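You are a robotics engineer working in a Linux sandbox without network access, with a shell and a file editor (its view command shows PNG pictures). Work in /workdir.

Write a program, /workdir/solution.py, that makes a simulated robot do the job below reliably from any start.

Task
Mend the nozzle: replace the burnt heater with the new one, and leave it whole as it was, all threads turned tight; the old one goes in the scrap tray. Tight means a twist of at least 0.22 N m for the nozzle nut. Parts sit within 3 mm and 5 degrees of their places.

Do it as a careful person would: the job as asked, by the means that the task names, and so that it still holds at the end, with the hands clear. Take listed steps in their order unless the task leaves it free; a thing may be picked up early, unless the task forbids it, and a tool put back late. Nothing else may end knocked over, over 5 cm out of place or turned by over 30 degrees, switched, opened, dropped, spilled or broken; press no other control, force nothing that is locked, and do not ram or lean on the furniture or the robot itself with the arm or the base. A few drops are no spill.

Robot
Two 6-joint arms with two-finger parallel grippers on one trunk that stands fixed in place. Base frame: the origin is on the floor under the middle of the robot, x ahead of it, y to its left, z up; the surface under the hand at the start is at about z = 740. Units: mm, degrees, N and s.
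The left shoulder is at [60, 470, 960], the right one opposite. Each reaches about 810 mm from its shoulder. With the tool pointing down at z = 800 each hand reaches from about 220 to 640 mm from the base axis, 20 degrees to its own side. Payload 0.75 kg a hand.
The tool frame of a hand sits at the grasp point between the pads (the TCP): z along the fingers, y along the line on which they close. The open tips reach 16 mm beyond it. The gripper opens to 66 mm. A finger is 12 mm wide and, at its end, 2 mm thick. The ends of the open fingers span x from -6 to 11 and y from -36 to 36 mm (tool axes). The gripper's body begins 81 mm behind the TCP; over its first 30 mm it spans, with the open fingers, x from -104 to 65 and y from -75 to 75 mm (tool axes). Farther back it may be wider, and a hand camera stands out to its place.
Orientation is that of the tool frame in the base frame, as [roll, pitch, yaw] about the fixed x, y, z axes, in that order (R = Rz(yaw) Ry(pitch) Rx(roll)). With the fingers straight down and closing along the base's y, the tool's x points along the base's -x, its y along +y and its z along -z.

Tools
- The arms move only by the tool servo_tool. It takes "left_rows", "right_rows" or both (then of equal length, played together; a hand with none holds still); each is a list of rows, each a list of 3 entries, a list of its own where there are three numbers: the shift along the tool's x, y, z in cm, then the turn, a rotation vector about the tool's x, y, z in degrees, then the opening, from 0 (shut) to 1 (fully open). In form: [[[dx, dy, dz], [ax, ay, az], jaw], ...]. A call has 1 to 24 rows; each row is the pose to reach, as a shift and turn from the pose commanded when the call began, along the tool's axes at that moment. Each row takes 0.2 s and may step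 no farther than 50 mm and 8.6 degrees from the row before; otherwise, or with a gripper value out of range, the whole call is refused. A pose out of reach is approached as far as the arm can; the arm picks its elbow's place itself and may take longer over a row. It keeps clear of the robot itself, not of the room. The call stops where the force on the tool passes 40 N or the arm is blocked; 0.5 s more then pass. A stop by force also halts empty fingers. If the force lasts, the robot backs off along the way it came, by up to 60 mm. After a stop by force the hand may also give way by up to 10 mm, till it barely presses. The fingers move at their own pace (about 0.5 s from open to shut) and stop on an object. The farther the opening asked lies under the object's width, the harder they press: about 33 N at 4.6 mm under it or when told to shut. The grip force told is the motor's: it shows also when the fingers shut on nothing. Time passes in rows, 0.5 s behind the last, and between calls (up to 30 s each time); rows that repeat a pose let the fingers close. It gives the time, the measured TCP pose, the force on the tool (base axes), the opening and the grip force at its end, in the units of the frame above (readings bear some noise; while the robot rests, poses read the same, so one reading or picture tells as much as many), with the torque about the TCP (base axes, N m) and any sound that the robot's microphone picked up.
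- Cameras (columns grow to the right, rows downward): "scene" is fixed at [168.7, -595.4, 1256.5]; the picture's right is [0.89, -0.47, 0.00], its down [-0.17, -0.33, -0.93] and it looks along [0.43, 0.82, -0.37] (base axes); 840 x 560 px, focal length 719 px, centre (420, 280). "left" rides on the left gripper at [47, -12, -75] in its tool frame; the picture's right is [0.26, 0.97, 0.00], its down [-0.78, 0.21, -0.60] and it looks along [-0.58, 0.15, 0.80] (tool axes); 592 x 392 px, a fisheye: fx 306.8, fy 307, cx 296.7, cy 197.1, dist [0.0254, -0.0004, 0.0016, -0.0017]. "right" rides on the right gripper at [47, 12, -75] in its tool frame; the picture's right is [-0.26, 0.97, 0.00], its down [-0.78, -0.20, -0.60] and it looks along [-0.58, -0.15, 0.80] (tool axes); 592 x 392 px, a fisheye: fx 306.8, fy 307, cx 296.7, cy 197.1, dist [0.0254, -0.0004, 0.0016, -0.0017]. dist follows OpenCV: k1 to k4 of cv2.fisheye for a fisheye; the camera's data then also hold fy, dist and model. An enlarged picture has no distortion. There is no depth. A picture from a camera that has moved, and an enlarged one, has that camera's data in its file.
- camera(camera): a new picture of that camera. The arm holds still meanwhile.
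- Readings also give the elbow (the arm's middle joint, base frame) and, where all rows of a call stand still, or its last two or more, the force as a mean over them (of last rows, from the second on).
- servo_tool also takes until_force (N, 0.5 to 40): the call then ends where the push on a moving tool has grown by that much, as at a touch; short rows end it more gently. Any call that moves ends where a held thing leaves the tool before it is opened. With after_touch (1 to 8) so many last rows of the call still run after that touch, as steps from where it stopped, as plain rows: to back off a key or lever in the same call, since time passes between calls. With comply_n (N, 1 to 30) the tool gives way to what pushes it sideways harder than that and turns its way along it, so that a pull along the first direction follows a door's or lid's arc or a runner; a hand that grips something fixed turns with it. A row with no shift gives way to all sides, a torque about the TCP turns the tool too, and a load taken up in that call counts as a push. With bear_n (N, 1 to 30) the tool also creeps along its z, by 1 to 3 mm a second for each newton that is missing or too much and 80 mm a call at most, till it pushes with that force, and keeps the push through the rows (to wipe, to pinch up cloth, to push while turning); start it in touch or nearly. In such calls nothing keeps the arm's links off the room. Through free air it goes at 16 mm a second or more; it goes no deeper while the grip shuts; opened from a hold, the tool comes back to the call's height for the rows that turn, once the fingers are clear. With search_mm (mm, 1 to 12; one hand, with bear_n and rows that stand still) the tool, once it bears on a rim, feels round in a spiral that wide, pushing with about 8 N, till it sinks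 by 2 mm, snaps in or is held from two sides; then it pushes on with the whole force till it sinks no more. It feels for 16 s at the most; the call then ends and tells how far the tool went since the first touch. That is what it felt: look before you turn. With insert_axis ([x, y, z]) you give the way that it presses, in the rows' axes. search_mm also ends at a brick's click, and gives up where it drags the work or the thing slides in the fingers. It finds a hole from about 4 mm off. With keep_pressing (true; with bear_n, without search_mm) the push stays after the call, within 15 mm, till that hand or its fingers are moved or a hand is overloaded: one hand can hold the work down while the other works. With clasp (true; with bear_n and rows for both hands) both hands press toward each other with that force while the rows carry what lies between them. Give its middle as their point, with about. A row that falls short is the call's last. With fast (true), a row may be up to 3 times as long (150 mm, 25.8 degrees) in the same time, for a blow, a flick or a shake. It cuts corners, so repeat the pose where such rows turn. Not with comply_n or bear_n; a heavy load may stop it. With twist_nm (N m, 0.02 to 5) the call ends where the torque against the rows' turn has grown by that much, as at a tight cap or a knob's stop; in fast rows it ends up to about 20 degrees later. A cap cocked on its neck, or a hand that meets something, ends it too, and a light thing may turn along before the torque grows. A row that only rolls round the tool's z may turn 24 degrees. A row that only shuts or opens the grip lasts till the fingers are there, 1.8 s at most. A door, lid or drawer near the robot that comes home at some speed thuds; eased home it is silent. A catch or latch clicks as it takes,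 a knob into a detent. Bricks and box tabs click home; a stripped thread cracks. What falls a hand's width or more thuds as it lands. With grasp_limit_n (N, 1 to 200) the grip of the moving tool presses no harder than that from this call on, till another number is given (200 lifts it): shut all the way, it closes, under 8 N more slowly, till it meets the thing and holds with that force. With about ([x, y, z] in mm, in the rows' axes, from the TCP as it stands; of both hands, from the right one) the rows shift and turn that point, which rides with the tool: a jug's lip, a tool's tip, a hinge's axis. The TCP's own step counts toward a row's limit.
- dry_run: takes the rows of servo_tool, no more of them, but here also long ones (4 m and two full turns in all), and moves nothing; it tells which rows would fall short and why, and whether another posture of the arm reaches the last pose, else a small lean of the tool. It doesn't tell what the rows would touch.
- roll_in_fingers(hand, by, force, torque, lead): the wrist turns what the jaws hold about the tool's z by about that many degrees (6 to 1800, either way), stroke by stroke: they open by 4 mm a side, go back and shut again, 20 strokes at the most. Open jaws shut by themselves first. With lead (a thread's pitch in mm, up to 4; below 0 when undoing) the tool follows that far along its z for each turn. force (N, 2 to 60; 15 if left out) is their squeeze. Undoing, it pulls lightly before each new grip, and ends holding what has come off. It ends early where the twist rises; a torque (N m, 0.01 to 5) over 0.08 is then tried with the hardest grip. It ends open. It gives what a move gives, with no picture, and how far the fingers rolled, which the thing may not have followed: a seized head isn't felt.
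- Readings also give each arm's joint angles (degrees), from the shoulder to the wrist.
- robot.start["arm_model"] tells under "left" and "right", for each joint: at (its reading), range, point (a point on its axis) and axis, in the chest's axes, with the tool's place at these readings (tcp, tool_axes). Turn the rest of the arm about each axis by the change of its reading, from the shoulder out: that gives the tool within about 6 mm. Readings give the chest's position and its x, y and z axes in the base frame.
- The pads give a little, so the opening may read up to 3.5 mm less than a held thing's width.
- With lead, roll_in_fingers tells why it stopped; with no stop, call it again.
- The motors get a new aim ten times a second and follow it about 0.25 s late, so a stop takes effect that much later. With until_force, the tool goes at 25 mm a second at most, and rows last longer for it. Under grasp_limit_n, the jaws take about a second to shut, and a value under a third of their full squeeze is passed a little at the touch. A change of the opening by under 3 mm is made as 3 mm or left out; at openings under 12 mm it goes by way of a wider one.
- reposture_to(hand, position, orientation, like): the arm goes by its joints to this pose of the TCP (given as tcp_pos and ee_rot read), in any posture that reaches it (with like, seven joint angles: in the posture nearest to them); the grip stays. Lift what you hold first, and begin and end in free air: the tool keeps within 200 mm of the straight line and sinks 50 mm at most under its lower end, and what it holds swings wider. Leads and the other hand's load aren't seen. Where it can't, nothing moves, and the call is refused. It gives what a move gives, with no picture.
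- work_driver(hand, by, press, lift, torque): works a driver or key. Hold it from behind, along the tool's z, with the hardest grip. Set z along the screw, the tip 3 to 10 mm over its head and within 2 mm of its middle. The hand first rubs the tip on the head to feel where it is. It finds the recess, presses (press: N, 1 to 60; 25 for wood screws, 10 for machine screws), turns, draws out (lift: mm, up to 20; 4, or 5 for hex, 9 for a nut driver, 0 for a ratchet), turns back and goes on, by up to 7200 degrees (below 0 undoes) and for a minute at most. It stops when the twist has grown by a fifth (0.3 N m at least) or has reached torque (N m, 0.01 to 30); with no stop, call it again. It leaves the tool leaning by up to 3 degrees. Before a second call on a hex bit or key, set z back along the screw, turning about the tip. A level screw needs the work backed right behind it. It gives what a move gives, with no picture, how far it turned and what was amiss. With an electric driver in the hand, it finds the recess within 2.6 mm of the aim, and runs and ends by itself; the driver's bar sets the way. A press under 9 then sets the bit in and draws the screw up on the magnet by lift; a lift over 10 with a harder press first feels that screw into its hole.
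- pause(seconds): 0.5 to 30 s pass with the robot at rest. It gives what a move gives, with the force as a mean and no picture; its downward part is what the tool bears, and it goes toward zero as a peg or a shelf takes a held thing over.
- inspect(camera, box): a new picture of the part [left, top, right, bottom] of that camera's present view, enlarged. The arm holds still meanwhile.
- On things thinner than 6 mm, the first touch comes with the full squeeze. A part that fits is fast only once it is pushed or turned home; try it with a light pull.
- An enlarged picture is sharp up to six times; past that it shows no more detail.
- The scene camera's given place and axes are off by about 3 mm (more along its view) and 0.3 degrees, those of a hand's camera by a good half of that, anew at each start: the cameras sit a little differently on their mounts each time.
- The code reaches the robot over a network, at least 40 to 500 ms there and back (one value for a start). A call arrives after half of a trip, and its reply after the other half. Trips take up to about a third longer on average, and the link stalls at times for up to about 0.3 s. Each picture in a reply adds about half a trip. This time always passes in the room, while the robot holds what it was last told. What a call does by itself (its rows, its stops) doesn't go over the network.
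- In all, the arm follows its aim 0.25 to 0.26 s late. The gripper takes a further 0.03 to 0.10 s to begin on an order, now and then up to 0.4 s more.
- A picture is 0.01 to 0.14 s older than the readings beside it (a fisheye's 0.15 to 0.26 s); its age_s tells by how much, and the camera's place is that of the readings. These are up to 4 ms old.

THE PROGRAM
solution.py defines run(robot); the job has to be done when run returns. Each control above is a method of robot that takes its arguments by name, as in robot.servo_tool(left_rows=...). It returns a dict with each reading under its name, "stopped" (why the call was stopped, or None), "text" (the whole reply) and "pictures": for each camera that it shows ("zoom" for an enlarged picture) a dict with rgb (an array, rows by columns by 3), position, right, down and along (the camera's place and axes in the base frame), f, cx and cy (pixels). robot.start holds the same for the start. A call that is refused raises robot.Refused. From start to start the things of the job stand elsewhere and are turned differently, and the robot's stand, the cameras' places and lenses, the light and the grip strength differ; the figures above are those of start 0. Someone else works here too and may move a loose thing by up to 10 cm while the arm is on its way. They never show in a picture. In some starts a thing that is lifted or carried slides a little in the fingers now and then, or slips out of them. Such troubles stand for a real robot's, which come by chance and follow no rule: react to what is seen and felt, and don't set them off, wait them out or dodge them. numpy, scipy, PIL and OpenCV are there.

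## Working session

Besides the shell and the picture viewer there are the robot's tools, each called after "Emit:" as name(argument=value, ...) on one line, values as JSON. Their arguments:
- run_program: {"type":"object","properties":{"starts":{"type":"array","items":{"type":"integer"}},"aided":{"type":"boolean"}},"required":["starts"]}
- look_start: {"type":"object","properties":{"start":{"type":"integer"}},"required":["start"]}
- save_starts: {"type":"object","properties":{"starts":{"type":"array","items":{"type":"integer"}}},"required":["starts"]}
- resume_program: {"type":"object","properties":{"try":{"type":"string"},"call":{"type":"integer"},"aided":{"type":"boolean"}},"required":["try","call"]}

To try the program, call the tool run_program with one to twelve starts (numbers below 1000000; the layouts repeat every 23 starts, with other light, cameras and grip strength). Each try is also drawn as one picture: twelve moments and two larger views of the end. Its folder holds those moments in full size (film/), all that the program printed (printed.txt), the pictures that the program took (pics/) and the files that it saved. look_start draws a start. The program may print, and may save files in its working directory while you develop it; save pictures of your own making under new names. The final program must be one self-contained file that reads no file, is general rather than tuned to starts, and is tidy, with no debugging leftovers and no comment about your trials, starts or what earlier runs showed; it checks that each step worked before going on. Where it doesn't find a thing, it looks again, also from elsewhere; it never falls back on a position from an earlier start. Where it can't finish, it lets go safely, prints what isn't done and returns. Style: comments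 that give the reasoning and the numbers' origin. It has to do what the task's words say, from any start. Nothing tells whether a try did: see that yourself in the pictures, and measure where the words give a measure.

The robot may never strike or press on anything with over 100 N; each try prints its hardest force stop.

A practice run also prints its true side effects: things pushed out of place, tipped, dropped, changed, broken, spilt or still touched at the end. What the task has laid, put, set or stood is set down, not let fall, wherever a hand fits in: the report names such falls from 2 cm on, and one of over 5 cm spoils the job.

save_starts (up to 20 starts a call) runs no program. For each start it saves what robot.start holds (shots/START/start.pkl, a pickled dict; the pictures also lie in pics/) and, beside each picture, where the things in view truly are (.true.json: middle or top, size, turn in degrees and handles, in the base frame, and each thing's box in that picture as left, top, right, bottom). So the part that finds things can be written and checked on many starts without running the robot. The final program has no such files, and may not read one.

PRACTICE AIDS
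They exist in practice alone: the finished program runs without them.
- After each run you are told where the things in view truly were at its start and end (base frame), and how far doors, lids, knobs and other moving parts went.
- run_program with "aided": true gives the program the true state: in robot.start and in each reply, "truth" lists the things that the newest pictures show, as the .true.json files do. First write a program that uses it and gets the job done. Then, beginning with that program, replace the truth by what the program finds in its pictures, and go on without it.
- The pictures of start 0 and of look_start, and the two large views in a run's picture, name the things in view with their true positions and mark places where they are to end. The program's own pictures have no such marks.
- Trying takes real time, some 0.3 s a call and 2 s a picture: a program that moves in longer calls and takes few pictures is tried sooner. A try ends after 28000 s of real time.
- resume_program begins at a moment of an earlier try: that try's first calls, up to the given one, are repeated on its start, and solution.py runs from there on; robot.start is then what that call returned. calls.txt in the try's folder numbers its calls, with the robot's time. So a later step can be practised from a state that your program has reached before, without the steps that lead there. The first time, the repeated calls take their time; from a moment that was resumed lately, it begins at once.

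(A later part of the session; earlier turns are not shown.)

```bash
cd /workdir && wc -l src/*.py && cat /tmp/ed.py && cat dev/build.sh && cat src/d_job.py
```

```text
  306 src/a_geometry.py
  357 src/b_vision.py
  291 src/c_arm.py
  413 src/d_job.py
  581 src/e_steps.py
 1948 total
def sub(path, old, new, count=1):
    s = open(path).read()
    assert s.count(old) >= 1, (path, old)
    assert count != 1 or s.count(old) == 1, (path, old, s.count(old))
    open(path, 'w').write(s.replace(old, new))
A, B, C, D, E = ['/workdir/src/' + n for n in ('a_geometry.py', 'b_vision.py', 'c_arm.py', 'd_job.py', 'e_steps.py')]
#!/bin/bash
cd /workdir
if [ "$1" = final ]; then cat src/[a-z]_*.py | sed '/^\s*note(/d' > solution.py
else { cat src/[a-z]_*.py; echo; echo; sed '/^def loadpic/,$d' dev/dbg.py; cat dev/hooks.py; } > solution.py; fi
python3 -m py_compile solution.py && wc -l solution.py


# ---------------------------------------------------------------- the bench

LIKELY, SURE = 0.3, 0.48  # support for a closer look, and to trust a fit; right fits get 0.55 to 0.85
WHOLE = 0.6  # share of a loose part's outline that has to be in view
RESTING = ((20, 20, 0.3), (0.05, 0.05, 10))  # leeway of a thing that rests on the table
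SEAT = {OLD_HEATER: RING_TOP, NEW_HEATER: RING_TOP, COVER: RING_TOP, NUT: NUT_FREE}
POST_TILT = 15  # lean of the hand at the post: enough for reach, little enough to see the base
DECK = Body(Shape("deck", [Solid((200, 600), 38, 100)]), Pose([DECK_FRONT - 200, 0, TABLE]))
# Its straight edges would pass for a lying part's, so a search masks it: in pieces, since the fisheye bends
# long lines, and but for an outer 12 mm, by which the camera's place may be off.
DECK_MASK = [Solid((200, 62), 38, 100).hull(-12) + DECK.pose.p + y * Y for y in range(-550, 551, 100)]


def standing(shape, point):
    return Body(shape, Pose([point[0], point[1], TABLE]))


def lying(shape, point, direction):
    """A part on its side, its top toward a compass direction."""
    body = standing(shape, point).turned(turn(Z, direction) @ turn(Y, 90))
    return body.shifted((shape.radius - shape.height / 2) * Z)


def postures(shape, point):
    """The outlines that a thing at rest on the table can have."""
    if shape.round:
        return [standing(shape, point)] + [lying(shape, point, a) for a in range(0, 180, 15)]
    return [standing(shape, point).turned(turn(Z, a)) for a in range(0, 180, 15)]


def is_upright(body):
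    return body.pose.axis[2] > 0.95


def is_sure(seen, support):
    """Whether a part's fit can be trusted.  In the deck's shadow its lower edges are lost, which costs about 0.1."""
    return seen is not None and support > SURE - 0.1 * is_by_deck(seen.middle)


def spread(a, b):
    """Distance of two points seen from above."""
    return np.linalg.norm((a - b)[:2])


class Clutter:
    """What stands on the table besides the known things, as far as pictures from above have shown it.

    A thing also hides the table behind it, so only what no picture shows as bare counts.  Its
    height doesn't show; it is taken to be somewhat over that of the tallest part.
    """
    step, shape = 5, Shape("clutter", [Solid(5, 0, 85)])
    places = MIDDLE + grid(700, step)
    side = round(np.sqrt(len(places)))

    def __init__(self):
        self.seen, self.bare = np.zeros((2, self.side, self.side), bool)
        self.gaps = np.full(self.bare.shape, np.inf)

    def enter(self, view):
        # Far places show too inexactly, and those next to the deck lie in its shadow.
        clear = (np.linalg.norm(self.places - view.pose.p, axis=1) < 650) & (DECK.distance(self.places) > 85)
        pixels = view.project(self.places).reshape(self.side, self.side, 2)
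        seen = view.shows(pixels) & clear.reshape(self.side, self.side)
        hits = seen & view.cluttered(pixels, 0.6)  # the edges of shadows are weaker
        # Blurring drops the grain and widens a thing by what two pictures may disagree.
        taken = cv2.GaussianBlur(hits.astype(np.float32), (0, 0), 10 / self.step) > 0.15
        self.seen |= seen
        self.bare |= seen & ~taken
        cells = cv2.distanceTransform((self.bare | ~self.seen).astype(np.uint8), cv2.DIST_L2, 5)
        self.gaps = self.step * np.minimum(cells, self.side)

    def distance(self, points):
        cells = np.clip(np.round((points - self.places[0]) / self.step).astype(int), 0, self.side - 1)
        return np.maximum(self.gaps[cells[:, 0], cells[:, 1]], points[:, 2] - TABLE - self.shape.height)


class Bench:
    """What is known of the things on the table, and the ways to look at them and move among them."""

    def __init__(self, robot):
        self.robot = robot
        self.arms = [Arm(robot, "left"), Arm(robot, "right")]
        self.arm = None  # the one at work; the other rests
        self.scene_lens, self.scene_error = Camera(robot.start["pictures"]["scene"]), Pose(np.zeros(3))
        self.base = None  # pose of the nozzle's plate
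        self.stack = {COVER: RING_TOP, OLD_HEATER: RING_TOP, NUT: NUT_SEAT}
        self.loose, self.clutter = {}, Clutter()
        self.last_place = {}  # where a hand last had or saw a thing
        self.looks = 0  # from above, counted to vary them

    @property
    def nozzle(self):
        hidden = HEATERS if COVER in self.stack else ()
        return Body(nozzle_shape({s: z for s, z in self.stack.items() if s not in hidden}), self.base)

    def on_post(self, shape, height):
        return Body(shape, Pose(self.base(height * Z)))

    def is_on_post(self, body):
        return spread(body.pose.p, self.base.p) < 15  # the neck keeps any other part 25 mm off

    def bodies(self, but=()):
        known = [DECK, *self.loose.values()] + ([self.nozzle] if self.base else [])
        return [body for body in known if body.shape not in but]

    def obstacles(self, but=()):
        return [self.clutter, *self.bodies(but)]

    def nearest_arm(self, point):
        return min(self.arms, key=lambda arm: spread(arm.shoulder, point))

    # Moving

    def clearance(self, tool):
        """How near the hand at this pose, with its load, comes to the table and the known things."""
        hulls = [HAND_HULL, *finger_hulls(FULL_OPENING)] + ([self.arm.held.points()] if self.arm.held else [])
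        points = tool(np.concatenate(hulls))
        return min([points[:, 2].min() - TABLE] + [body.distance(points).min() for body in self.obstacles()])

    def travel(self, goal):
        """Go up, across by the joints and down, as high as the things on the way ask for.

        Longer ways are high enough for a load to clear unknown things as tall as the parts.
        Known ones are passed at 22 mm, since the shoulder's friction alone is worth 20 mm at the hand.
        """
        if not self.arm.in_step:
            self.arm.get_in_step()
        arm, start = self.arm, self.arm.pose
        if row_count(start, goal, 30) < 3:
            return arm.move(goal)
        lowest = TABLE + (140 if spread(start.p, goal.p) > 150 else 0)
        for height in np.clip(max(start.p[2], goal.p[2]), lowest, TABLE + 250) + np.arange(0, 260, 20):
            up, over = (pose.shifted(max(0, height - pose.p[2]) * Z) for pose in (start, goal))
            first, last = arm.aim(up), arm.aim(over)
            count = max(row_count(up, over, 30), int(np.abs(last - first).max() / 4))
            across = [first + share * (last - first) for share in eased(count)]
            if all(self.clearance(arm.as_true(arm.pose_at(joints))) > 22 for joints in across):
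                return arm.follow(arm.line(start, up, 30) + across + arm.line(over, goal, 30))
        raise Trouble("there is no free way for the hand")

    def rest(self):
        """Draw the hand back and up, clear of the work, the other arm and the scene camera's view."""
        heading = -62 * np.sign(self.arm.shoulder[1])
        self.travel(Pose(self.arm.shoulder + turn(Z, heading) @ [300, 0, 120], hand_turn(heading, 0)))

    def use(self, arm):
        if arm is not self.arm:
            self.rest()
            self.arm, arm.in_step = arm, False  # a stop of one arm resets the command of both
        if self.base and not arm.calibrated:
            self.view_nozzle()

    def stand_off(self, point, short, height, tilt, roll=0.0):
        """Bring the hand to a look-out short of a point.

        At such heights it reaches from 260 to 500 mm from its shoulder; the farther it must stay, the more it leans.
        """
        heading, away = self.arm.heading(point), spread(point, self.arm.shoulder)
        radius = np.clip(away - short, 260, 500)
        tilt = np.clip(tilt + np.degrees(np.arctan2(away - short - radius, height + 150)), -10, 25)
        place = self.arm.shoulder + turn(Z, heading) @ X * radius
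        self.travel(Pose([*place[:2], TABLE + height], hand_turn(heading, tilt) @ turn(Z, roll)))

    # Looking

    def scene(self, points=None, margin=0.0):
        """A picture by the scene camera, enlarged to these points if any."""
        if points is None:
            picture = self.robot.camera(camera="scene")["pictures"]["scene"]
        else:
            box = self.scene_lens.moved(self.scene_error).box(points, margin)
            picture = self.robot.inspect(camera="scene", box=box)["pictures"]["zoom"]
        return View(picture).moved(self.scene_error)

    def look_down(self, place, aside):
        """Bring a hand's camera over a place, each time to another side of it.

        So what misled or hid behind a finger once doesn't again.  Steps by the golden angle never repeat.
        """
        self.looks += 1
        if spread(place, self.arm.shoulder) > 680 or is_by_deck(place):
            self.use(self.nearest_arm(place))
        aim = place + aside * turn(Z, 137 * self.looks) @ X
        if not is_by_deck(place):
            return self.stand_off(aim, 60, 300, -10)
        aim[0] = DECK_FRONT + 80  # the camera looks ahead, so the wrist rolls till it faces the deck
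        self.stand_off(aim, 0, 240, 0, np.clip(self.arm.heading(aim) % 360 - 180, -150, 150))

    def outlooks(self, around=None):
        """Bring one camera after another to bear on the table; yields the way to take its pictures."""
        near = [] if around is None else [around] * 3
        others = [np.array([x, y, TABLE]) for x in (370, 630, DECK_FRONT) for y in (120, -120, 400, -400)]
        for place in near + [None] + sorted(others, key=lambda other: spread(other, near[0] if near else MIDDLE)):
            with another_try():
                if place is None:
                    self.rest()
                else:
                    self.look_down(place, 70)
                yield self.scene if place is None else self.arm.view

    def sight(self, look, body, slack, leeway, variants=()):
        """Fit a body that is within `slack` mm of its supposed place, in an enlarged picture."""
        view = look(body.points(), slack + 6)
        away = np.linalg.norm(body.middle - view.pose.p)
        nearer = [other for other in self.loose.values()
                  if other.shape not in (body.shape, TRAY) and np.linalg.norm(other.middle - view.pose.p) < away]
        if self.arm.held:
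            nearer.append(self.arm.load())
        view = view.masked([hull for other in nearer for hull in other.hulls(1.5)])
        spacing = np.clip(slack / 6, 1.5, 4)
        guesses = [body] + sweep(view, [body, *variants], slack, spacing, 3 + len(variants) // 4)
        return view, *best_fit(view, guesses, spacing, leeway, WHOLE if body.shape.round else 0.3)

    def examine(self, look, body, slack):
        """Fit a loose thing.

        A cover or nut is taken to be the other way round where that is better by 0.12, more than the ratings scatter.
        """
        turned = [body.turned(turn(Z, a)) for a in (-8, 8)]
        if body.shape is TRAY:  # held to the table: its inner edges would pass for the outer ones from farther off
            down = (TABLE - body.pose.p[2]) * Z
            return self.sight(look, body.shifted(down), 25, RESTING, [other.shifted(down) for other in turned])[1:]
        leeway, variants = ((20, 20, 3), (2, 2, 10)), [body.shifted(z * Z) for z in (-8, 8)]
        view, seen, support = self.sight(look, body, slack, leeway, variants + ([] if is_upright(body) else turned))
        if seen and body.shape is NEW_HEATER and not is_upright(seen) and view.edges_on(seen) < 0.3:
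            return None, 0.0  # a block of wood has a like colour and outline, but the windings cover half with edges
        if seen and body.shape in (COVER, NUT):
            other, rating = best_fit(view, [seen.flipped()], 1.5, leeway, WHOLE)
            if other and rating + rate_ends(view, other) > support + rate_ends(view, seen) + 0.12:
                seen, support = other, rating
        return seen, support

    def find_nozzle(self):
        """The round stem is found first, whatever the plate's turn; then the plate."""
        whole = nozzle_shape({COVER: RING_TOP, NUT: NUT_SEAT}, coloured=True)
        for look in self.outlooks():
            view = look()
            stems = sweep(view, [standing(Shape("stem", whole.solids[2:]), MIDDLE)], 450, 5)
            guesses = [best for stem in stems for best in shortlist(
                view, [Body(whole, stem.pose).turned(turn(Z, a)) for a in range(-90, 90, 10)], grid(8, 4), 4, 1)]
            seen, support = best_fit(view, guesses, 3, RESTING if look == self.scene else (20, 6))
            if support > SURE:
                return Pose([*seen.pose.p[:2], TABLE], turn(Z, bearing(seen.pose.R @ X)))
        raise Trouble("the nozzle was not found")

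    def holds_up(self, seen, support):
        """Whether a fit is good and could be true.

        A part can't be inside another thing, doesn't show under the deck, and lies on the table or the
        nozzle's plate, give or take 14 mm.
        """
        if not seen or not seen.shape.round:
            return support > LIKELY
        return (is_sure(seen, support) and -14 < seen.points()[:, 2].min() - TABLE < 24 and seen.middle[0] > DECK_FRONT
                and all(other.distance(seen.middle[None])[0] > 10 for other in self.bodies([seen.shape, TRAY])))

    def search(self, look, shape):
        """Fits of a loose thing, the best first; each patch of its size and colour is enlarged.

        A lying part shows little more than two straight edges, as print does too, so it needs table round it.
        """
        known = DECK_MASK + [hull for body in self.bodies([shape, TRAY, DECK.shape])  # a part may rest on the plate
                             for hull in body.hulls(1.5)[body.shape.name == "nozzle":]]
        view, finds = look().masked(known), []
        for place in view.patches(shape):
            if not view.masked([hull for seen, _ in finds for hull in seen.hulls(4)]).shows(view.project(place)):
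                continue
            first, *others = postures(shape, place)
            slack = max(0.1 * np.linalg.norm(place - view.pose.p), 0.6 * shape.radius)
            _, rough, support = self.sight(lambda *box: look(*box).masked(known), first, slack, RESTING, others)
            if support > LIKELY and (is_upright(rough) or is_by_deck(rough.middle) or view.table_round(rough) > 0.45):
                seen, support = self.examine(look, rough, 8)
                if self.holds_up(seen, support):
                    finds.append((seen, support))
        return [seen for seen, _ in sorted(finds, key=lambda find: -find[1])]

    def find(self, look, shape):
        """Enter a loose thing if a camera shows it; a part has to bear a second look from above."""
        for seen in self.search(look, shape):
            if shape is not TRAY:
                self.look_down(seen.middle, 25)
                seen, support = self.examine(self.arm.view, seen, 30)
                if not self.holds_up(seen, support):
                    continue
            self.loose[shape] = seen
            return True
        return False

    def find_on_post(self, shape, low, high):
        """Enter a part in the stack if it shows on the post with its foot between these heights."""
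        part = self.on_post(shape, low)
        view = self.arm.view(np.r_[part.points(), self.on_post(shape, high).points()], 6)
        raised = [part.shifted(z * Z) for z in np.arange(0, high - low + 1, 1.5)]
        guesses = shortlist(view, raised, grid(1.5, 1.5), 1.5, 4)
        seen, support = best_fit(view, guesses, 1.5, ((0.3, 0.3, 10), 0.3))
        self.stack.pop(shape, None)
        self.last_place[shape] = part.middle
        if support > SURE - 0.06:  # the post fills the opening, so fewer edges match
            self.stack[shape] = seen.pose.p[2] - TABLE
        note("on post", shape.name, self.stack.get(shape))
        return shape in self.stack

    def find_upright(self, shape):
        """Enter a part in the stack if it has slid down the post, however far."""
        self.view_nozzle()
        return self.find_on_post(shape, SEAT[shape] - 6, COLLAR_TOP + 2)

    def find_askew(self, shape):
        """Enter a part among the loose ones if it has fallen on the tip and hangs there like a hat on a peg."""
        self.use(self.nearest_arm(self.base.p))
        self.view_nozzle()
        hung = [Body(shape, Pose(self.base((COLLAR_TOP + z) * Z), turn(Z, way) @ turn(Y, lean)))
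                for z in (-4, 3, 10) for lean in range(15, 76, 15) for way in range(0, 360, 30)]
        view = self.arm.view(np.concatenate([body.points() for body in hung]), 6)
        seen, support = best_fit(view, shortlist(view, hung, grid(8, 2), 2, 8), 2, (8, 15), WHOLE)
        note("askew", shape.name, support)
        if support > SURE and self.is_on_post(seen):
            self.loose[shape] = seen
        return shape in self.loose

    def locate(self, shape):
        """Where a thing is; a missing one is searched for, in the likeliest places first."""
        if shape not in self.stack and shape not in self.loose:
            last = self.last_place.get(shape)
            at_nozzle = last is not None and spread(last, self.base.p) < 60
            if not (at_nozzle and self.find_upright(shape)
                    or any(self.find(look, shape) for look in self.outlooks(last))
                    or at_nozzle and self.find_askew(shape)):
                raise Missing(f"the {shape.name} was not found")
        return self.on_post(shape, self.stack[shape]) if shape in self.stack else self.loose[shape]

    def view_nozzle(self):
        self.stand_off(self.base.p, 75, 215, POST_TILT)
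        self.calibrate()

    def calibrate(self, close=False):
        """Look at the nozzle and put any difference down to the arm's readings.

        close: the hand has moved little since the last look, so only its position is corrected.
        """
        arm, nozzle = self.arm, self.nozzle
        # Ever wider searches; the last covers a camera that is 6 degrees off at half a metre.
        tries = [(4, (3, 0.05))] * close + [(6, (5, 0.5)), (16, (20, 2))] * arm.calibrated + [(55, (20, 8))]
        variants = [nozzle.shifted(z * Z).turned(turn(Z, a)) for z in (-14, 0, 14) for a in (-4, 0, 4)]
        for slack, leeway in tries:
            _, seen, support = self.sight(arm.view, nozzle, slack, leeway, variants if slack > 20 else [])
            if support > LIKELY and slack > 20:  # a first rough fit is followed by a sharper picture
                _, seen, support = self.sight(arm.view, seen, 6, leeway)
            if support > SURE:
                return arm.correct(nozzle.pose @ seen.pose.inverse())
        raise Trouble("the hand's camera does not show the nozzle as it should be")

    def fit_load(self, view, bodies, swings=range(-12, 13, 3), spacing=1.25):
        """Fit the held part, trying these poses swung between the pads and slid along them by up to 15 mm."""
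        tool = self.arm.pose
        swung = [Body(body.shape, body.pose.turned(turn(tool.R @ Y, a), tool.p)) for body in bodies for a in swings]
        slides = grid(15, spacing, tool.R @ X, tool.axis)
        # The camera's mount is up to 2 mm off, so even a centred part can show to one side.
        guesses = [guess for y in (-1.6, 0, 1.6)
                   for guess in shortlist(view, swung, slides + y * tool.R @ Y, spacing, 2)]
        return best_fit(view, bodies[:1] + guesses, 1.2, (5, 5), WHOLE - 0.05)  # the fingers hide a little more

    def measure_load(self):
        """See how the part sits in the fingers.

        If it isn't near where it was, every way in which the pads can still hold it is tried in the whole picture.
        """
        arm, load = self.arm, self.arm.load()
        if not arm.holds():
            raise Trouble(f"the fingers are {arm.opening:.0f} mm apart and don't hold the {load.shape.name}")
        seen, support = self.fit_load(arm.view(load.points(), 11), [load])
        if support < SURE:
            centred = load.shifted(arm.pose.p - load.middle)
            slid = [centred.shifted(share * load.shape.height * load.pose.axis) for share in np.linspace(-0.6, 0.6, 5)]
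            rough = self.fit_load(arm.view(), slid, range(-60, 61, 5), 2.5)[0] or load
            seen, support = self.fit_load(arm.view(rough.points(), 11), [rough])
        if support < SURE:
            raise Trouble(f"the {load.shape.name} does not show in the fingers as it should")
        arm.held = Body(load.shape, arm.pose.inverse() @ seen.pose)

    def chart(self, place):
        """Look at the table round a place and enter the clutter; returns the picture."""
        self.stand_off(place, 60, 300, -10)
        view = self.arm.view().masked(self.arm.load().hulls(3) if self.arm.held else [])
        self.clutter.enter(view.masked([hull for body in self.bodies([DECK.shape]) for hull in body.hulls(20)]))
        return view

    def chart_table(self, last_arm):
        for arm in sorted(self.arms, key=lambda arm: arm is last_arm):
            self.use(arm)
            for share in (0.8, 0.4):
                self.chart(np.array([400, share * arm.shoulder[1], TABLE]))

    def spots(self, shape, middle):
        """Bare places on the table round a point, the handiest first.

        A place needs 70 mm to the known things, for the open hand, and 42 mm of plain table in a
        picture, for the unknown ones.  The fingers hide some places, so it may take several looks.
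        """
        def cost(place):  # near its shoulder an arm works with a stretched wrist and lands less surely
            return spread(place, middle) + 2 * max(0, 400 - spread(place, self.nearest_arm(place).shoulder))

        places = middle + grid(200, 25)
        room = np.min([body.distance(places + 5 * Z) for body in self.bodies([shape])], axis=0)
        unseen, bare = sorted(places[room > 70], key=cost), []
        for _ in range(4):
            if unseen and len(bare) < 15:
                view = self.chart(unseen[0])
                bare += [place for place in unseen if view.is_bare(place, 42)]
                unseen = [place for place in unseen[1:] if not view.shows(view.project(place + grid(30, 30))).all()]
        return sorted({tuple(place): place for place in bare}.values(), key=cost)
```

```bash
cd /workdir && sed -n 1,330p src/e_steps.py
```

```text
# ---------------------------------------------------------------- moving the parts

GRIP_HEIGHT = {NUT: 21.0, COVER: 43.0, NEW_HEATER: 40.0, OLD_HEATER: 40.0}  # the tips reach 17 mm lower
APPROACH = 75.0  # from this far back along the fingers the camera sees all of a part
OVER_TIP = TIP_TOP + 14
CLEARANCE = 10.0
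MARGINS = (CLEARANCE, 2.0, -9.0)  # where there is no such room, the fingers may come closer, at last even touch
# Heights of its foot at which a part meets a wider step of the nozzle.  The cover's second one
# is where its narrow top, 64 mm over its foot, meets the thread.
NARROWS = {NEW_HEATER: (THREAD_TOP, POST_TOP), COVER: (RING_TOP + NEW_HEATER.height, THREAD_TOP - 64),
           NUT: (COLLAR_TOP, THREAD_TOP)}
# Offsets (outward, sideways) for tries at such a step.  Pressing drives the hand outward, so inward comes first.
PECKS = ((-0.2, 0), (-0.9, 0), (-0.2, 1), (-0.2, -1), (0.8, 0), (-1.8, 0), (-1, 1.6), (-1, -1.6), (1, 1.4), (1, -1.4))


def backed(tool, distance=APPROACH):
    return tool.shifted(-distance * tool.axis)


def across(heading):
    """The level line on which the fingers close when the hand faces a compass heading."""
    return turn(Z, heading) @ Y


def tool_for(body, held, line):
    """The tool pose that puts a held part at a body's place, with the fingers closing about along a line."""
    axis = body.pose.axis
    level = swing(held.pose.axis, axis)
    now, wanted = np.cross(level @ Y, axis), np.cross(line, axis)
    level = turn(axis, np.degrees(np.arctan2(np.cross(now, wanted) @ axis, now @ wanted))) @ level
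    return Pose(body.pose.p - level @ held.pose.p, level)


def gripped(shape, tilt):
    """A standing part in the tool frame, as a hand that leans by `tilt` takes it."""
    return Body(shape, Pose(GRIP_HEIGHT[shape] * Z, hand_turn(0, tilt)).inverse())


def grips(body, steepest):
    """Ways to take a part, the best first.

    The gripper's body lets the hand lean by about 50 degrees near the table.  So a grip at about
    45 degrees to a part's axis can set a lying one up or lay an upturned one down, and a grip
    across the axis can turn a lying one round.  These grips use the fingers' ends, to clear the table.
    """
    shape = body.shape
    tilts = [*range(POST_TILT, steepest + 1, 10)] + [0, -15] * (steepest > POST_TILT)
    from_top = [gripped(shape, tilt) for tilt in tilts if body.pose.axis[2] > 0.4]
    if is_upright(body):
        return from_top
    tilts = (-42, 50, 90, -90, 70, -70, 110, -110) * bool(body.pose.axis[2] > -0.7) + (-132, 140, 130)
    tools = [Pose(shape.height * (0.5 + 0.15 * np.cos(np.radians(tilt))) * Z, hand_turn(0, tilt)) for tilt in tilts]
    return from_top + [Body(shape, backed(tool, 10).inverse()) for tool in tools]


def way_out(body):
    """The direction in which a lying part rolls away from the deck."""
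    return across(bearing(body.pose.axis)) * -np.sign(body.pose.axis[1])


def open_for(shape):
    """An opening that leaves 11 mm a side: room for the soft arm to stray while it comes down."""
    return 2 * shape.radius + 22


Carry = collections.namedtuple("Carry", "arm body grip line goal")


class Handling(Bench):
    """Taking, carrying and putting down the round parts."""

    # Planning

    def yard(self, arm):
        """Where an arm puts parts down meanwhile: a hand's width short of the nozzle, and within easy reach."""
        short = max(150, spread(self.base.p, arm.shoulder) - 520)
        return self.base.p - short * turn(Z, arm.heading(self.base.p)) @ X

    def is_in_tray(self, body):
        tray = self.loose.get(TRAY)
        return bool(tray) and (np.abs(tray.pose.inverse()(body.middle)[:2]) < TRAY.solids[0].half - 10).all()

    def rise(self, body):
        """How far a part goes straight up from its place before it is free."""
        return TABLE + OVER_TIP - body.pose.p[2] if self.is_on_post(body) else 45

    def has_room(self, tool, body, margin):
        """Whether the hand keeps clear; the fingers may enter what the part stands on or in."""
        fingers, hand = tool(np.concatenate(finger_hulls(open_for(body.shape)))), tool(HAND_HULL)
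        for other in self.obstacles([body.shape]):
            own = (other.shape is TRAY and self.is_in_tray(body)
                   or other.shape.name == "nozzle" and self.is_on_post(body))
            if other.distance(hand).min() < max(margin, 2) or (not own and other.distance(fingers).min() < margin):
                return False
        under_part = body.points()[:, 2].min() - fingers[:, 2].min()
        return hand[:, 2].min() > TABLE + max(margin, 2) and under_part < 4.5 - margin / 2

    def line_for(self, arm, body, held, margin):
        """A line for the fingers to close on with which the hand can come, hold the part here and lift it; or None."""
        axis = body.pose.axis
        if abs(axis[2]) < 0.7:
            slopes_of_line = (0, 10, -10, 20, -20)  # more would have the lower finger on the table
            lines = [turn(axis, a) @ across(bearing(axis) + half) for a in slopes_of_line for half in (0, 180)]
        else:
            turns = (0, 15, -15, 30, -30, 50, -50, 75, -75, 100, -100, 130, -130)
            lines = [across(arm.heading(body.middle) + a) for a in turns[:5 if self.is_on_post(body) else None]]
        for line in lines:
            tool = tool_for(body, held, line)
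            poses = (tool, tool.shifted(self.rise(body) * Z), backed(tool))
            if not arm.shuns(tool) and all(arm.reaches(pose, max(0, margin - 2)) and self.has_room(pose, body, margin)
                                           for pose in poses):
                return line
        return None

    def plan(self, body, goals, margin=CLEARANCE, suits=lambda goal: True):
        """One carry to the first goal that suits and allows it, with the best grip; or None."""
        if not goals or (self.is_on_post(goals[0]) and not is_upright(body)):
            return None
        ends = [body, body.flipped()] if body.shape in HEATERS and not is_upright(body) else [body]
        if self.is_on_post(goals[0]):
            arms, steepest = [self.nearest_arm(self.base.p)], POST_TILT
        else:
            arms, steepest = sorted(self.arms, key=lambda arm: arm is not self.arm), 35 if self.is_on_post(body) else 55
        for grip in grips(body, steepest):
            for arm, start in itertools.product(arms, ends):
                line = self.line_for(arm, start, grip, margin)
                for goal in [] if line is None else goals:
                    if self.line_for(arm, goal, grip, CLEARANCE) is not None and suits(goal):
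                        return Carry(arm, start, grip, line, goal)
        return None

    def next_carry(self, body, goals):
        """A carry to a goal, or else to a place and posture from which the goals are nearer."""
        if not is_upright(body):  # setting it up takes steep grips, which bring the gripper's body down low
            self.chart_table(self.nearest_arm(body.middle))
        direct = self.plan(body, goals)
        if direct:
            return direct
        shape, between_arms = body.shape, self.base.p * [1, 0.3, 1] - 130 * X
        spots = [spot for middle in (self.yard(self.nearest_arm(self.base.p)), between_arms)
                 for spot in self.spots(shape, middle)[:40]]
        stood = [standing(shape, spot) for spot in spots]
        laid = [lying(shape, spot, a) for spot in spots[::4] for a in range(0, 360, 30) if not is_upright(body)]
        leads_to_goal = functools.cache(lambda place: self.plan(place, goals))
        leads_to_standing = functools.cache(lambda place: self.plan(place, stood[::4], CLEARANCE, leads_to_goal))
        for margin in MARGINS:
            carry = (self.plan(body, goals, margin) or self.plan(body, stood, margin, leads_to_goal)
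                     or self.plan(body, laid, margin, leads_to_standing))
            if carry:
                return carry
        self.loose.pop(shape, None)  # the fit may have misled, so it is looked for again
        raise Trouble(f"the {shape.name} is out of reach")

    # Doing

    def confirm(self, body, slack):
        """A loose thing as the hand's camera shows it now."""
        self.loose.pop(body.shape, None)
        seen, support = self.examine(self.arm.view, body, slack)
        if not (is_sure(seen, support) if body.shape.round else support > LIKELY):
            raise Trouble(f"the {body.shape.name} is not where it was")
        self.loose[body.shape], self.last_place[body.shape] = seen, seen.middle
        if seen.pose.axis @ body.pose.axis < 0.9:
            raise Trouble(f"the {body.shape.name} lies another way round")
        return seen

    def take(self, body, grip, line):
        arm, shape = self.arm, body.shape
        arm.jaw = 1.0
        self.travel(backed(tool_for(body, grip, line)))
        if self.is_on_post(body):
            self.calibrate()
        else:  # it may have been moved, so the last look comes just before the fingers pass its top
            body = self.confirm(body, 30)
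            arm.jaw = open_for(shape) / FULL_OPENING
            arm.move(backed(tool_for(body, grip, line), 52))
            body = self.confirm(body, 8)
        self.loose.pop(shape, None)  # if the fingers meet something now, it is looked for anew
        arm.settle(tool_for(body, grip, line), 1.2)
        self.stack.pop(shape, None)
        arm.held = Body(shape, arm.pose.inverse() @ body.pose)
        arm.set_jaw(0, grasp_limit_n=200)
        if not arm.holds():
            raise Trouble(f"the fingers closed to {arm.opening:.0f} mm and missed the {shape.name}")
        self.lift(self.rise(body))

    def on_back(self, body):
        """The pose at which the shut fingertips meet a lying part as far behind its axis as they may, and how far."""
        for behind, tilt in itertools.product(np.arange(body.shape.radius + 6, 0, -3), (-18, -30)):
            tool = backed(Pose(body.middle - behind * way_out(body), hand_turn(0, tilt)), 17)
            flank = line_points(*tool([[-3, 0, 17], [-12, 0, -45]]), 1)[0]
            tool = tool.shifted(next(z for z in itertools.count() if body.distance(flank + z * Z).min() > 0) * Z)
            if self.arm.reaches(tool, 0) and self.arm.is_allowed(tool.shifted(-5 * Z - 2 * X)):
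                return tool, behind
        raise Trouble(f"the fingers can't get behind the {body.shape.name}")

    def roll_out(self, body):
        """Roll a lying part away from the deck, next to which the open hand has no room.

        The fingertips bear on it with some 4 N and go outward.  It follows at half their pace, so they stop
        when they are just past its top: on its front they would press it back.
        """
        self.use(self.nearest_arm(body.middle))
        arm, over = self.arm, Pose(body.middle + 100 * Z, hand_turn(0, -18))
        arm.jaw = 1.0
        self.travel(over.shifted(max(15, DECK_FRONT + 40 - over.p[0]) * X))
        body = self.confirm(body, 30)
        del self.loose[body.shape]
        tool, behind = self.on_back(body)
        note("roll out", body.middle, body.pose.axis, tool.p, tool.axis, behind)
        arm.set_jaw(0)
        try:
            arm.settle(tool.shifted(10 * Z), 1.5)
            arm.move(*(tool.shifted(way * way_out(body) - 5 * Z) for way in (0, 2 * behind + 10)), pace=6)
        finally:
            arm.move(backed(arm.pose))
            arm.set_jaw(FULL_OPENING)

    def lift(self, rise):
        """Go straight up, a short way first, so that a part that is still fast isn't tugged at.

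        With a free part the hand stays up to 9 mm under its aim; held fast, it gives by a quarter of the way.
        """
        arm, start, load = self.arm, self.arm.pose, self.arm.load()
        arm.move(start.shifted(24 * Z), pace=8)
        if self.is_on_post(load) and arm.pose.p[2] < start.p[2] + 11:
            self.let_go()
            raise Stuck(f"the {load.shape.name} does not come up")
        arm.move(start.shifted(max(rise, 24) * Z), pace=14)
        self.measure_load()
        if self.is_on_post(arm.load()) and self.rise(arm.load()) > 8:  # it slid and is still round the tip
            arm.move(arm.pose.shifted(self.rise(arm.load()) * Z), pace=14)

    def let_go(self):
        """Open without a jerk and back off along the fingers; returns the part where it was left."""
        arm = self.arm
        arm.relax()
        left, arm.held = arm.load(), None
        self.last_place[left.shape] = left.middle
        arm.set_jaw(open_for(left.shape) - 4)
        arm.move(backed(arm.pose))
        arm.set_jaw(FULL_OPENING)
        return left

    def aim_at(self, goal):
        for margin in MARGINS:
            line = self.line_for(self.arm, goal, self.arm.held, margin)
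            if line is not None:
                return line
        raise Trouble(f"as the {goal.shape.name} sits in the fingers, the hand can't bring it there")

    def stand(self, place):
        """Set the held part down by touch: it rests when the hand stays 4 mm over its aim.

        The last look is from 55 mm up, over the tray's wall.
        """
        arm, line, into_tray = self.arm, self.aim_at(place), self.is_in_tray(place)
        self.travel(tool_for(place.shifted(55 * Z), arm.held, line))
        self.measure_load()
        if into_tray:
            tray = self.loose[TRAY]
            place = place.shifted((self.confirm(tray, 25).middle - tray.middle) * [1, 1, 0])
        tool = tool_for(place, arm.held, line)
        arm.move(tool.shifted(45 * Z), tool.shifted(14 * Z), pace=10)
        if arm.pose.p[2] > tool.p[2] + 24:
            raise Trouble(f"something is in the way of the {place.shape.name}")
        if not any(arm.press(tool, depth) > 4 - depth for depth in (6, 12, 18, 24)):
            raise Trouble(f"the {place.shape.name} did not meet the table")
        self.confirm(place.shifted(self.let_go().middle - place.middle), 20)
        if into_tray:
            self.confirm(self.loose[TRAY], 25)

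    def thread_on(self, seat):
        """Lower the held part over the post, with a fresh aim before each narrow place."""
        arm, shape, line = self.arm, seat.shape, self.aim_at(seat)

        def at(height, offset=(0, 0)):
            aside = offset[0] * np.cross(line, Z) + offset[1] * line
            return tool_for(self.on_post(shape, height).shifted(aside), arm.held, line)

        if arm.held.distance(5 * Z[None])[0] > 0:  # under 11 mm of the fingers' length is left on it
            raise Trouble(f"the {shape.name} has slid to the fingers' ends")
        self.travel(at(OVER_TIP + 4))
        self.measure_load()
        self.calibrate()
        arm.settle(at(TIP_TOP + 3), 1.5)
        for level in NARROWS[shape]:
            for offset in PECKS:
                if abs(arm.load().pose.p[2] - TABLE - level - 5) > 3:
                    arm.move(at(level + 5), pace=8)
                self.measure_load()
                self.calibrate(close=True)
                arm.settle(at(level + 4, offset), 0.6)
                short = arm.press(at(level, offset), 9)
                note("peck", shape.name, level, offset, short, arm.load().pose.p - self.base.p)
                if short < -3:  # it has sunk past the step
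                    break
            else:
                raise Trouble(f"the {shape.name} does not go over the post")
        if arm.pose.p[2] > at(SEAT[shape] + 16).p[2]:
            arm.move(at(SEAT[shape] + 10), pace=10)
        for depth in (7, 14):  # 6 N, then 11 N
            short = arm.press(at(SEAT[shape]), depth)
            note("seat", short)
            if short < 2.5:
                break
        self.let_go()
        self.calibrate()
        self.find_on_post(shape, SEAT[shape] - 6, SEAT[shape] + 24)

    def parking(self, shape):
        return [standing(shape, spot) for spot in self.spots(shape, self.yard(self.arm))[:15]]

    def set_aside(self, uprights):
        """Set the held part down at one of these places, standing or lying as its seat in the fingers allows."""
        arm, shape = self.arm, self.arm.held.shape
        self.measure_load()
        places = [place for upright in uprights
                  for place in [upright] + [lying(shape, upright.middle, a) for a in range(0, 360, 45)]]
        for margin, place in itertools.product(MARGINS, places):
            if self.line_for(arm, place, arm.held, margin) is not None:
                return self.stand(place)
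        raise Trouble(f"the hand can't set the {shape.name} down as it holds it")

    def lower_by_touch(self, spot):
        """Lower the held part, however it hangs, till it or the fingers meet the table."""
        tool = Pose(spot, hand_turn(self.arm.heading(spot), POST_TILT))
        self.travel(tool.shifted(120 * Z))
```

```bash
cd /workdir && sed -n 330,581p src/e_steps.py
```

```text
        self.travel(tool.shifted(120 * Z))
        for height in range(100, 11, -8):  # from the cover held by its very end down to the bare fingers
            if self.arm.press(tool.shifted(height * Z), 0) > 7:
                return

    def recover(self):
        """Get the hand empty: after a mishap it may still hold a part, or have lost it."""
        arm = self.arm
        if arm.holds():
            arm.relax()
            arm.move(arm.pose.shifted(max(0, self.rise(arm.load())) * Z), pace=10)
            places = self.parking(arm.held.shape)
            if not places:
                raise Trouble(f"there is no place to set the {arm.held.shape.name} down")
            with another_try():
                self.set_aside(places)
            if arm.holds():
                self.lower_by_touch(places[0].pose.p)
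        if arm.held:
            self.let_go()

    def bring(self, shape, places, arrived):
        """Carry a part, in as many stages as it takes, till it is seen to have arrived at one of its places."""
        for _ in range(20):
            with another_try():
                self.recover()
                self.clutter = Clutter()  # a lost part may have been taken for some
                body = self.locate(shape)
                if arrived(body):
                    return
                if is_by_deck(body.middle) and abs(body.pose.axis[1]) > 0.55:
                    self.roll_out(body)
                    continue
                carry = self.next_carry(body, places(shape))
                note("bring", shape.name, carry.arm.side, "tilt", angle_between(carry.grip.pose.axis, -Z), "from", body.middle, body.pose.axis, "to", carry.goal.middle, carry.goal.pose.axis)
                self.use(carry.arm)
                self.take(carry.body, carry.grip, carry.line)
                if self.is_on_post(carry.goal):
                    self.thread_on(carry.goal)
                else:
                    self.stand(carry.goal)
        raise Trouble(f"the {shape.name} could not be brought to its place")


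# ---------------------------------------------------------------- the job

STROKE = 150.0  # the wrist rolls between minus and plus this
LEAD = PITCH * 2 * STROKE / 360
TURNING_HEIGHT = 23.0  # over the nut's foot; the tips then stay 6 mm clear of the wider cover
# The wrist reads up to 0.08 N m with nothing to turn, which must not count toward the task's 0.22.
# The aim is nearly twice the task's figure; the fingers slip before they could do much more.
ENOUGH_TWIST, AIMED_TWIST = 0.22 + 0.08, 0.46


class Job(Handling):
    nut_shift = np.zeros(3)  # where the fingers feel the nut, against where the camera shows it

    def survey(self):
        for self.arm in sorted(self.arms, key=lambda arm: abs(arm.pose.p[1])):
            self.rest()
        self.base = self.find_nozzle()
        for shape in (TRAY, NEW_HEATER):
            self.loose.update({shape: seen for seen in self.search(self.scene, shape)[:1] if is_upright(seen)})
        self.use(self.nearest_arm(self.base.p))
        # The arm knows its place better than the scene camera does, so the map is moved to suit it.
        shift = (self.arm.reading.p - self.arm.pose.p) * [1, 1, 0]
        self.base, self.scene_error = self.base.shifted(shift), Pose(shift)
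        self.loose = {shape: body.shifted(shift) for shape, body in self.loose.items()}
        self.arm.correct(Pose(shift))
        for shape in (TRAY, NEW_HEATER):  # nothing is taken apart unless these are at hand
            self.last_place[shape] = self.locate(shape).middle

    def nut_tool(self, height):
        grip = Body(NUT, Pose(TURNING_HEIGHT * Z, DOWN).inverse())
        return tool_for(self.on_post(NUT, height).shifted(self.nut_shift), grip, across(self.arm.heading(self.base.p)))

    def feel_nut(self):
        """The shut fingers have drawn the soft arm to the nut's middle along their line; aim there from now on."""
        pose = self.arm.pose
        line = pose.R @ Y * [1, 1, 0]
        self.nut_shift = np.clip(self.nut_shift + 0.8 * line * (line @ (pose.p - self.base.p - self.nut_shift)), -6, 6)

    def nut_is_on(self):
        self.locate(NUT)
        return NUT in self.stack

    def nut_height(self):
        """Look at the nut from just above it; the hand is then ready to come down on it."""
        self.use(self.nearest_arm(self.base.p))
        self.arm.jaw = 1.0
        self.travel(self.nut_tool(NUT_SEAT + 45))
        for _ in range(2):  # the nut is part of the yardstick, so a surprise asks for a second look
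            supposed = self.stack[NUT]
            self.calibrate()
            if not self.find_on_post(NUT, NUT_SEAT - 4, NUT_FREE + 10):
                raise Trouble("the nut does not show on the nozzle")
            if abs(self.stack[NUT] - supposed) < 1:
                break
        return self.stack[NUT]

    def wind_to(self, angle):
        self.arm.set_jaw(2 * NUT.radius + 14)
        self.arm.roll(angle - self.arm.joints(self.arm.command)[5])

    def grip_nut(self, height, angle):
        """Centre the hand on the nut with the wrist at this angle, and shut it."""
        arm, tool, self.stack[NUT] = self.arm, self.nut_tool(height), height
        self.wind_to(angle)
        arm.settle(tool @ Pose(np.zeros(3), turn(Z, angle - arm.aim(tool)[5])), 1.0)
        arm.set_jaw(0, grasp_limit_n=200)
        note("grip", arm.pose.p - self.base.p, arm.opening, self.nut_shift)
        if abs(arm.opening - (2 * NUT.radius - 1)) > 2.5:
            raise Trouble(f"the fingers closed to {arm.opening:.0f} mm, not on the nut")
        self.feel_nut()

    @contextlib.contextmanager
    def round_nut(self, height):
        """Have the fingers round the nut, and take them off it again whatever happens."""
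        try:
            self.arm.settle(self.nut_tool(height + 6), 1.5)
            self.calibrate(close=True)
            yield
        finally:
            self.arm.relax()
            self.wind_to(0)
            self.arm.move(self.nut_tool(NUT_SEAT + 45))

    def undo(self, height):
        """Turn the nut back by what is left of the thread, and by a turn more."""
        with self.round_nut(height):
            for stroke in range(max(2, round((NUT_FREE + PITCH - height) / LEAD + 0.25))):
                self.grip_nut(min(height + stroke * LEAD, NUT_FREE), STROKE)
                stopped = self.arm.roll(-2 * STROKE, -LEAD)
                if stopped:
                    raise Trouble(f"the nut does not turn freely ({stopped})")
                self.feel_nut()
                note("stroke", stroke, self.arm.pose.p - self.base.p, self.arm.opening, self.arm.twist)

    def unscrew(self):
        """Undo the nut till it is seen to have come up by the thread's length."""
        for _ in range(6):
            with another_try():
                if not self.nut_is_on():
                    return
                height = self.nut_height()
                if height > NUT_FREE - 1.5:
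                    return
                self.undo(height)
        raise Trouble("the nut did not come undone")

    def take(self, body, grip, line):
        """A nut that falls back on the thread can catch in it again; then it is undone for the next try."""
        try:
            super().take(body, grip, line)
        except Stuck:
            if body.shape is NUT and self.nut_is_on():
                self.undo(self.nut_height())
            raise

    def tighten(self):
        """Turn on in small steps; the greatest twist that the nut has borne.

        The twist grows by about 0.02 N m a degree and scatters by 0.03, so two readings are averaged.
        """
        arm, most = self.arm, 0.0
        for _ in range(20):
            before = arm.twist
            arm.roll(1.5)
            note("tighten", arm.twist, arm.joints(arm.reading)[5], arm.joints(arm.command)[5], arm.pose.p - self.base.p, arm.opening)
            most = max(most, -(before + arm.twist) / 2)
            if most > AIMED_TWIST:
                break
        return most

    def run_down(self, height):
        """Screw the nut on till it resists and tighten it, anew if the fingers slip; the twist reached."""
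        arm, twists = self.arm, []
        for stroke in range(10):
            self.grip_nut(max(height - stroke * LEAD, NUT_SEAT), -STROKE)
            # 0.14 N m is clear of the wrist's friction, and at 40 degrees a second it stops soon after.
            # The last 30 degrees of the stroke are kept for tightening.
            stopped = arm.roll(2 * STROKE - 30, LEAD, pace=8, twist_nm=0.14)
            self.feel_nut()
            note("stroke", stroke, arm.pose.p - self.base.p, arm.opening, arm.twist, arm.joints(arm.reading)[5], stopped)
            if stopped or -arm.twist > 0.15:
                twists.append(self.tighten())
                if twists[-1] > AIMED_TWIST or sum(twist > ENOUGH_TWIST for twist in twists) == 3:
                    break
        return max(twists, default=0.0)

    def screw(self):
        """Tighten the nut, and see that it is down on the cover and not just jammed."""
        twist = 0.0
        for _ in range(6):
            with another_try():
                self.fit(NUT)
                height = self.nut_height()
                if height < NUT_SEAT + 1.5 and twist > ENOUGH_TWIST:
                    return
                with self.round_nut(height):
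                    twist = self.run_down(height)
        raise Trouble("the nut did not get tight")

    def check_tip(self):
        """The parts were only passed over the tip; see that its cone still stands out of the nut."""
        view, cone = self.arm.view(self.nozzle.points(), 6), self.base(circle_points(2, TIP_TOP - 7, 1)[0])
        if view.pick(view.colour_map("copper"), view.project(cone)).mean() < 0.5:
            raise Trouble("the copper tip does not show in the nut")

    def take_off(self, shape):
        self.bring(shape, self.parking, lambda body: is_upright(body) and not self.is_on_post(body))

    def scrap(self):
        def places(shape):
            tray = self.locate(TRAY).pose
            offsets = sorted(grid(1, 1, 16 * X, 32 * Y), key=np.linalg.norm)  # the open fingers still clear the walls
            return [standing(shape, tray(offset)).shifted(TRAY_FLOOR * Z) for offset in offsets]

        self.bring(OLD_HEATER, places, lambda body: self.locate(TRAY) and self.is_in_tray(body))

    def fit(self, shape):
        """Put a part on the post; it has to show within 2.5 mm of its seat, where the task allows 3."""
        self.bring(shape, lambda _: [self.on_post(shape, SEAT[shape])],
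                   lambda _: self.stack.get(shape, np.inf) < SEAT[shape] + 2.5)

    def steps(self):
        return [("find the things", self.survey),
                ("unscrew the nut", self.unscrew),
                ("take the nut off", lambda: self.take_off(NUT)),
                ("take the cover off", lambda: self.take_off(COVER)),
                ("put the burnt heater in the tray", self.scrap),
                ("fit the new heater", lambda: self.fit(NEW_HEATER)),
                ("fit the cover", lambda: self.fit(COVER)),
                ("put the nut on", lambda: self.fit(NUT)),
                ("tighten the nut", self.screw),
                ("have the tip in its seat", self.check_tip)]


def run(robot):
    job = Job(robot)
    steps = job.steps()
    try:
        while steps:
            steps[0][1]()
            steps.pop(0)
        print("Done: the heater is replaced and the nut is tight.")
    except (Trouble, robot.Refused) as trouble:
        print(f"Stopped, since {trouble}. Not done: {'; '.join(name for name, _ in steps)}.")
    for _ in range(4):  # whatever happened, a held part is set down and the hand drawn clear
        with another_try():
            job.recover()
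            return job.rest()
```

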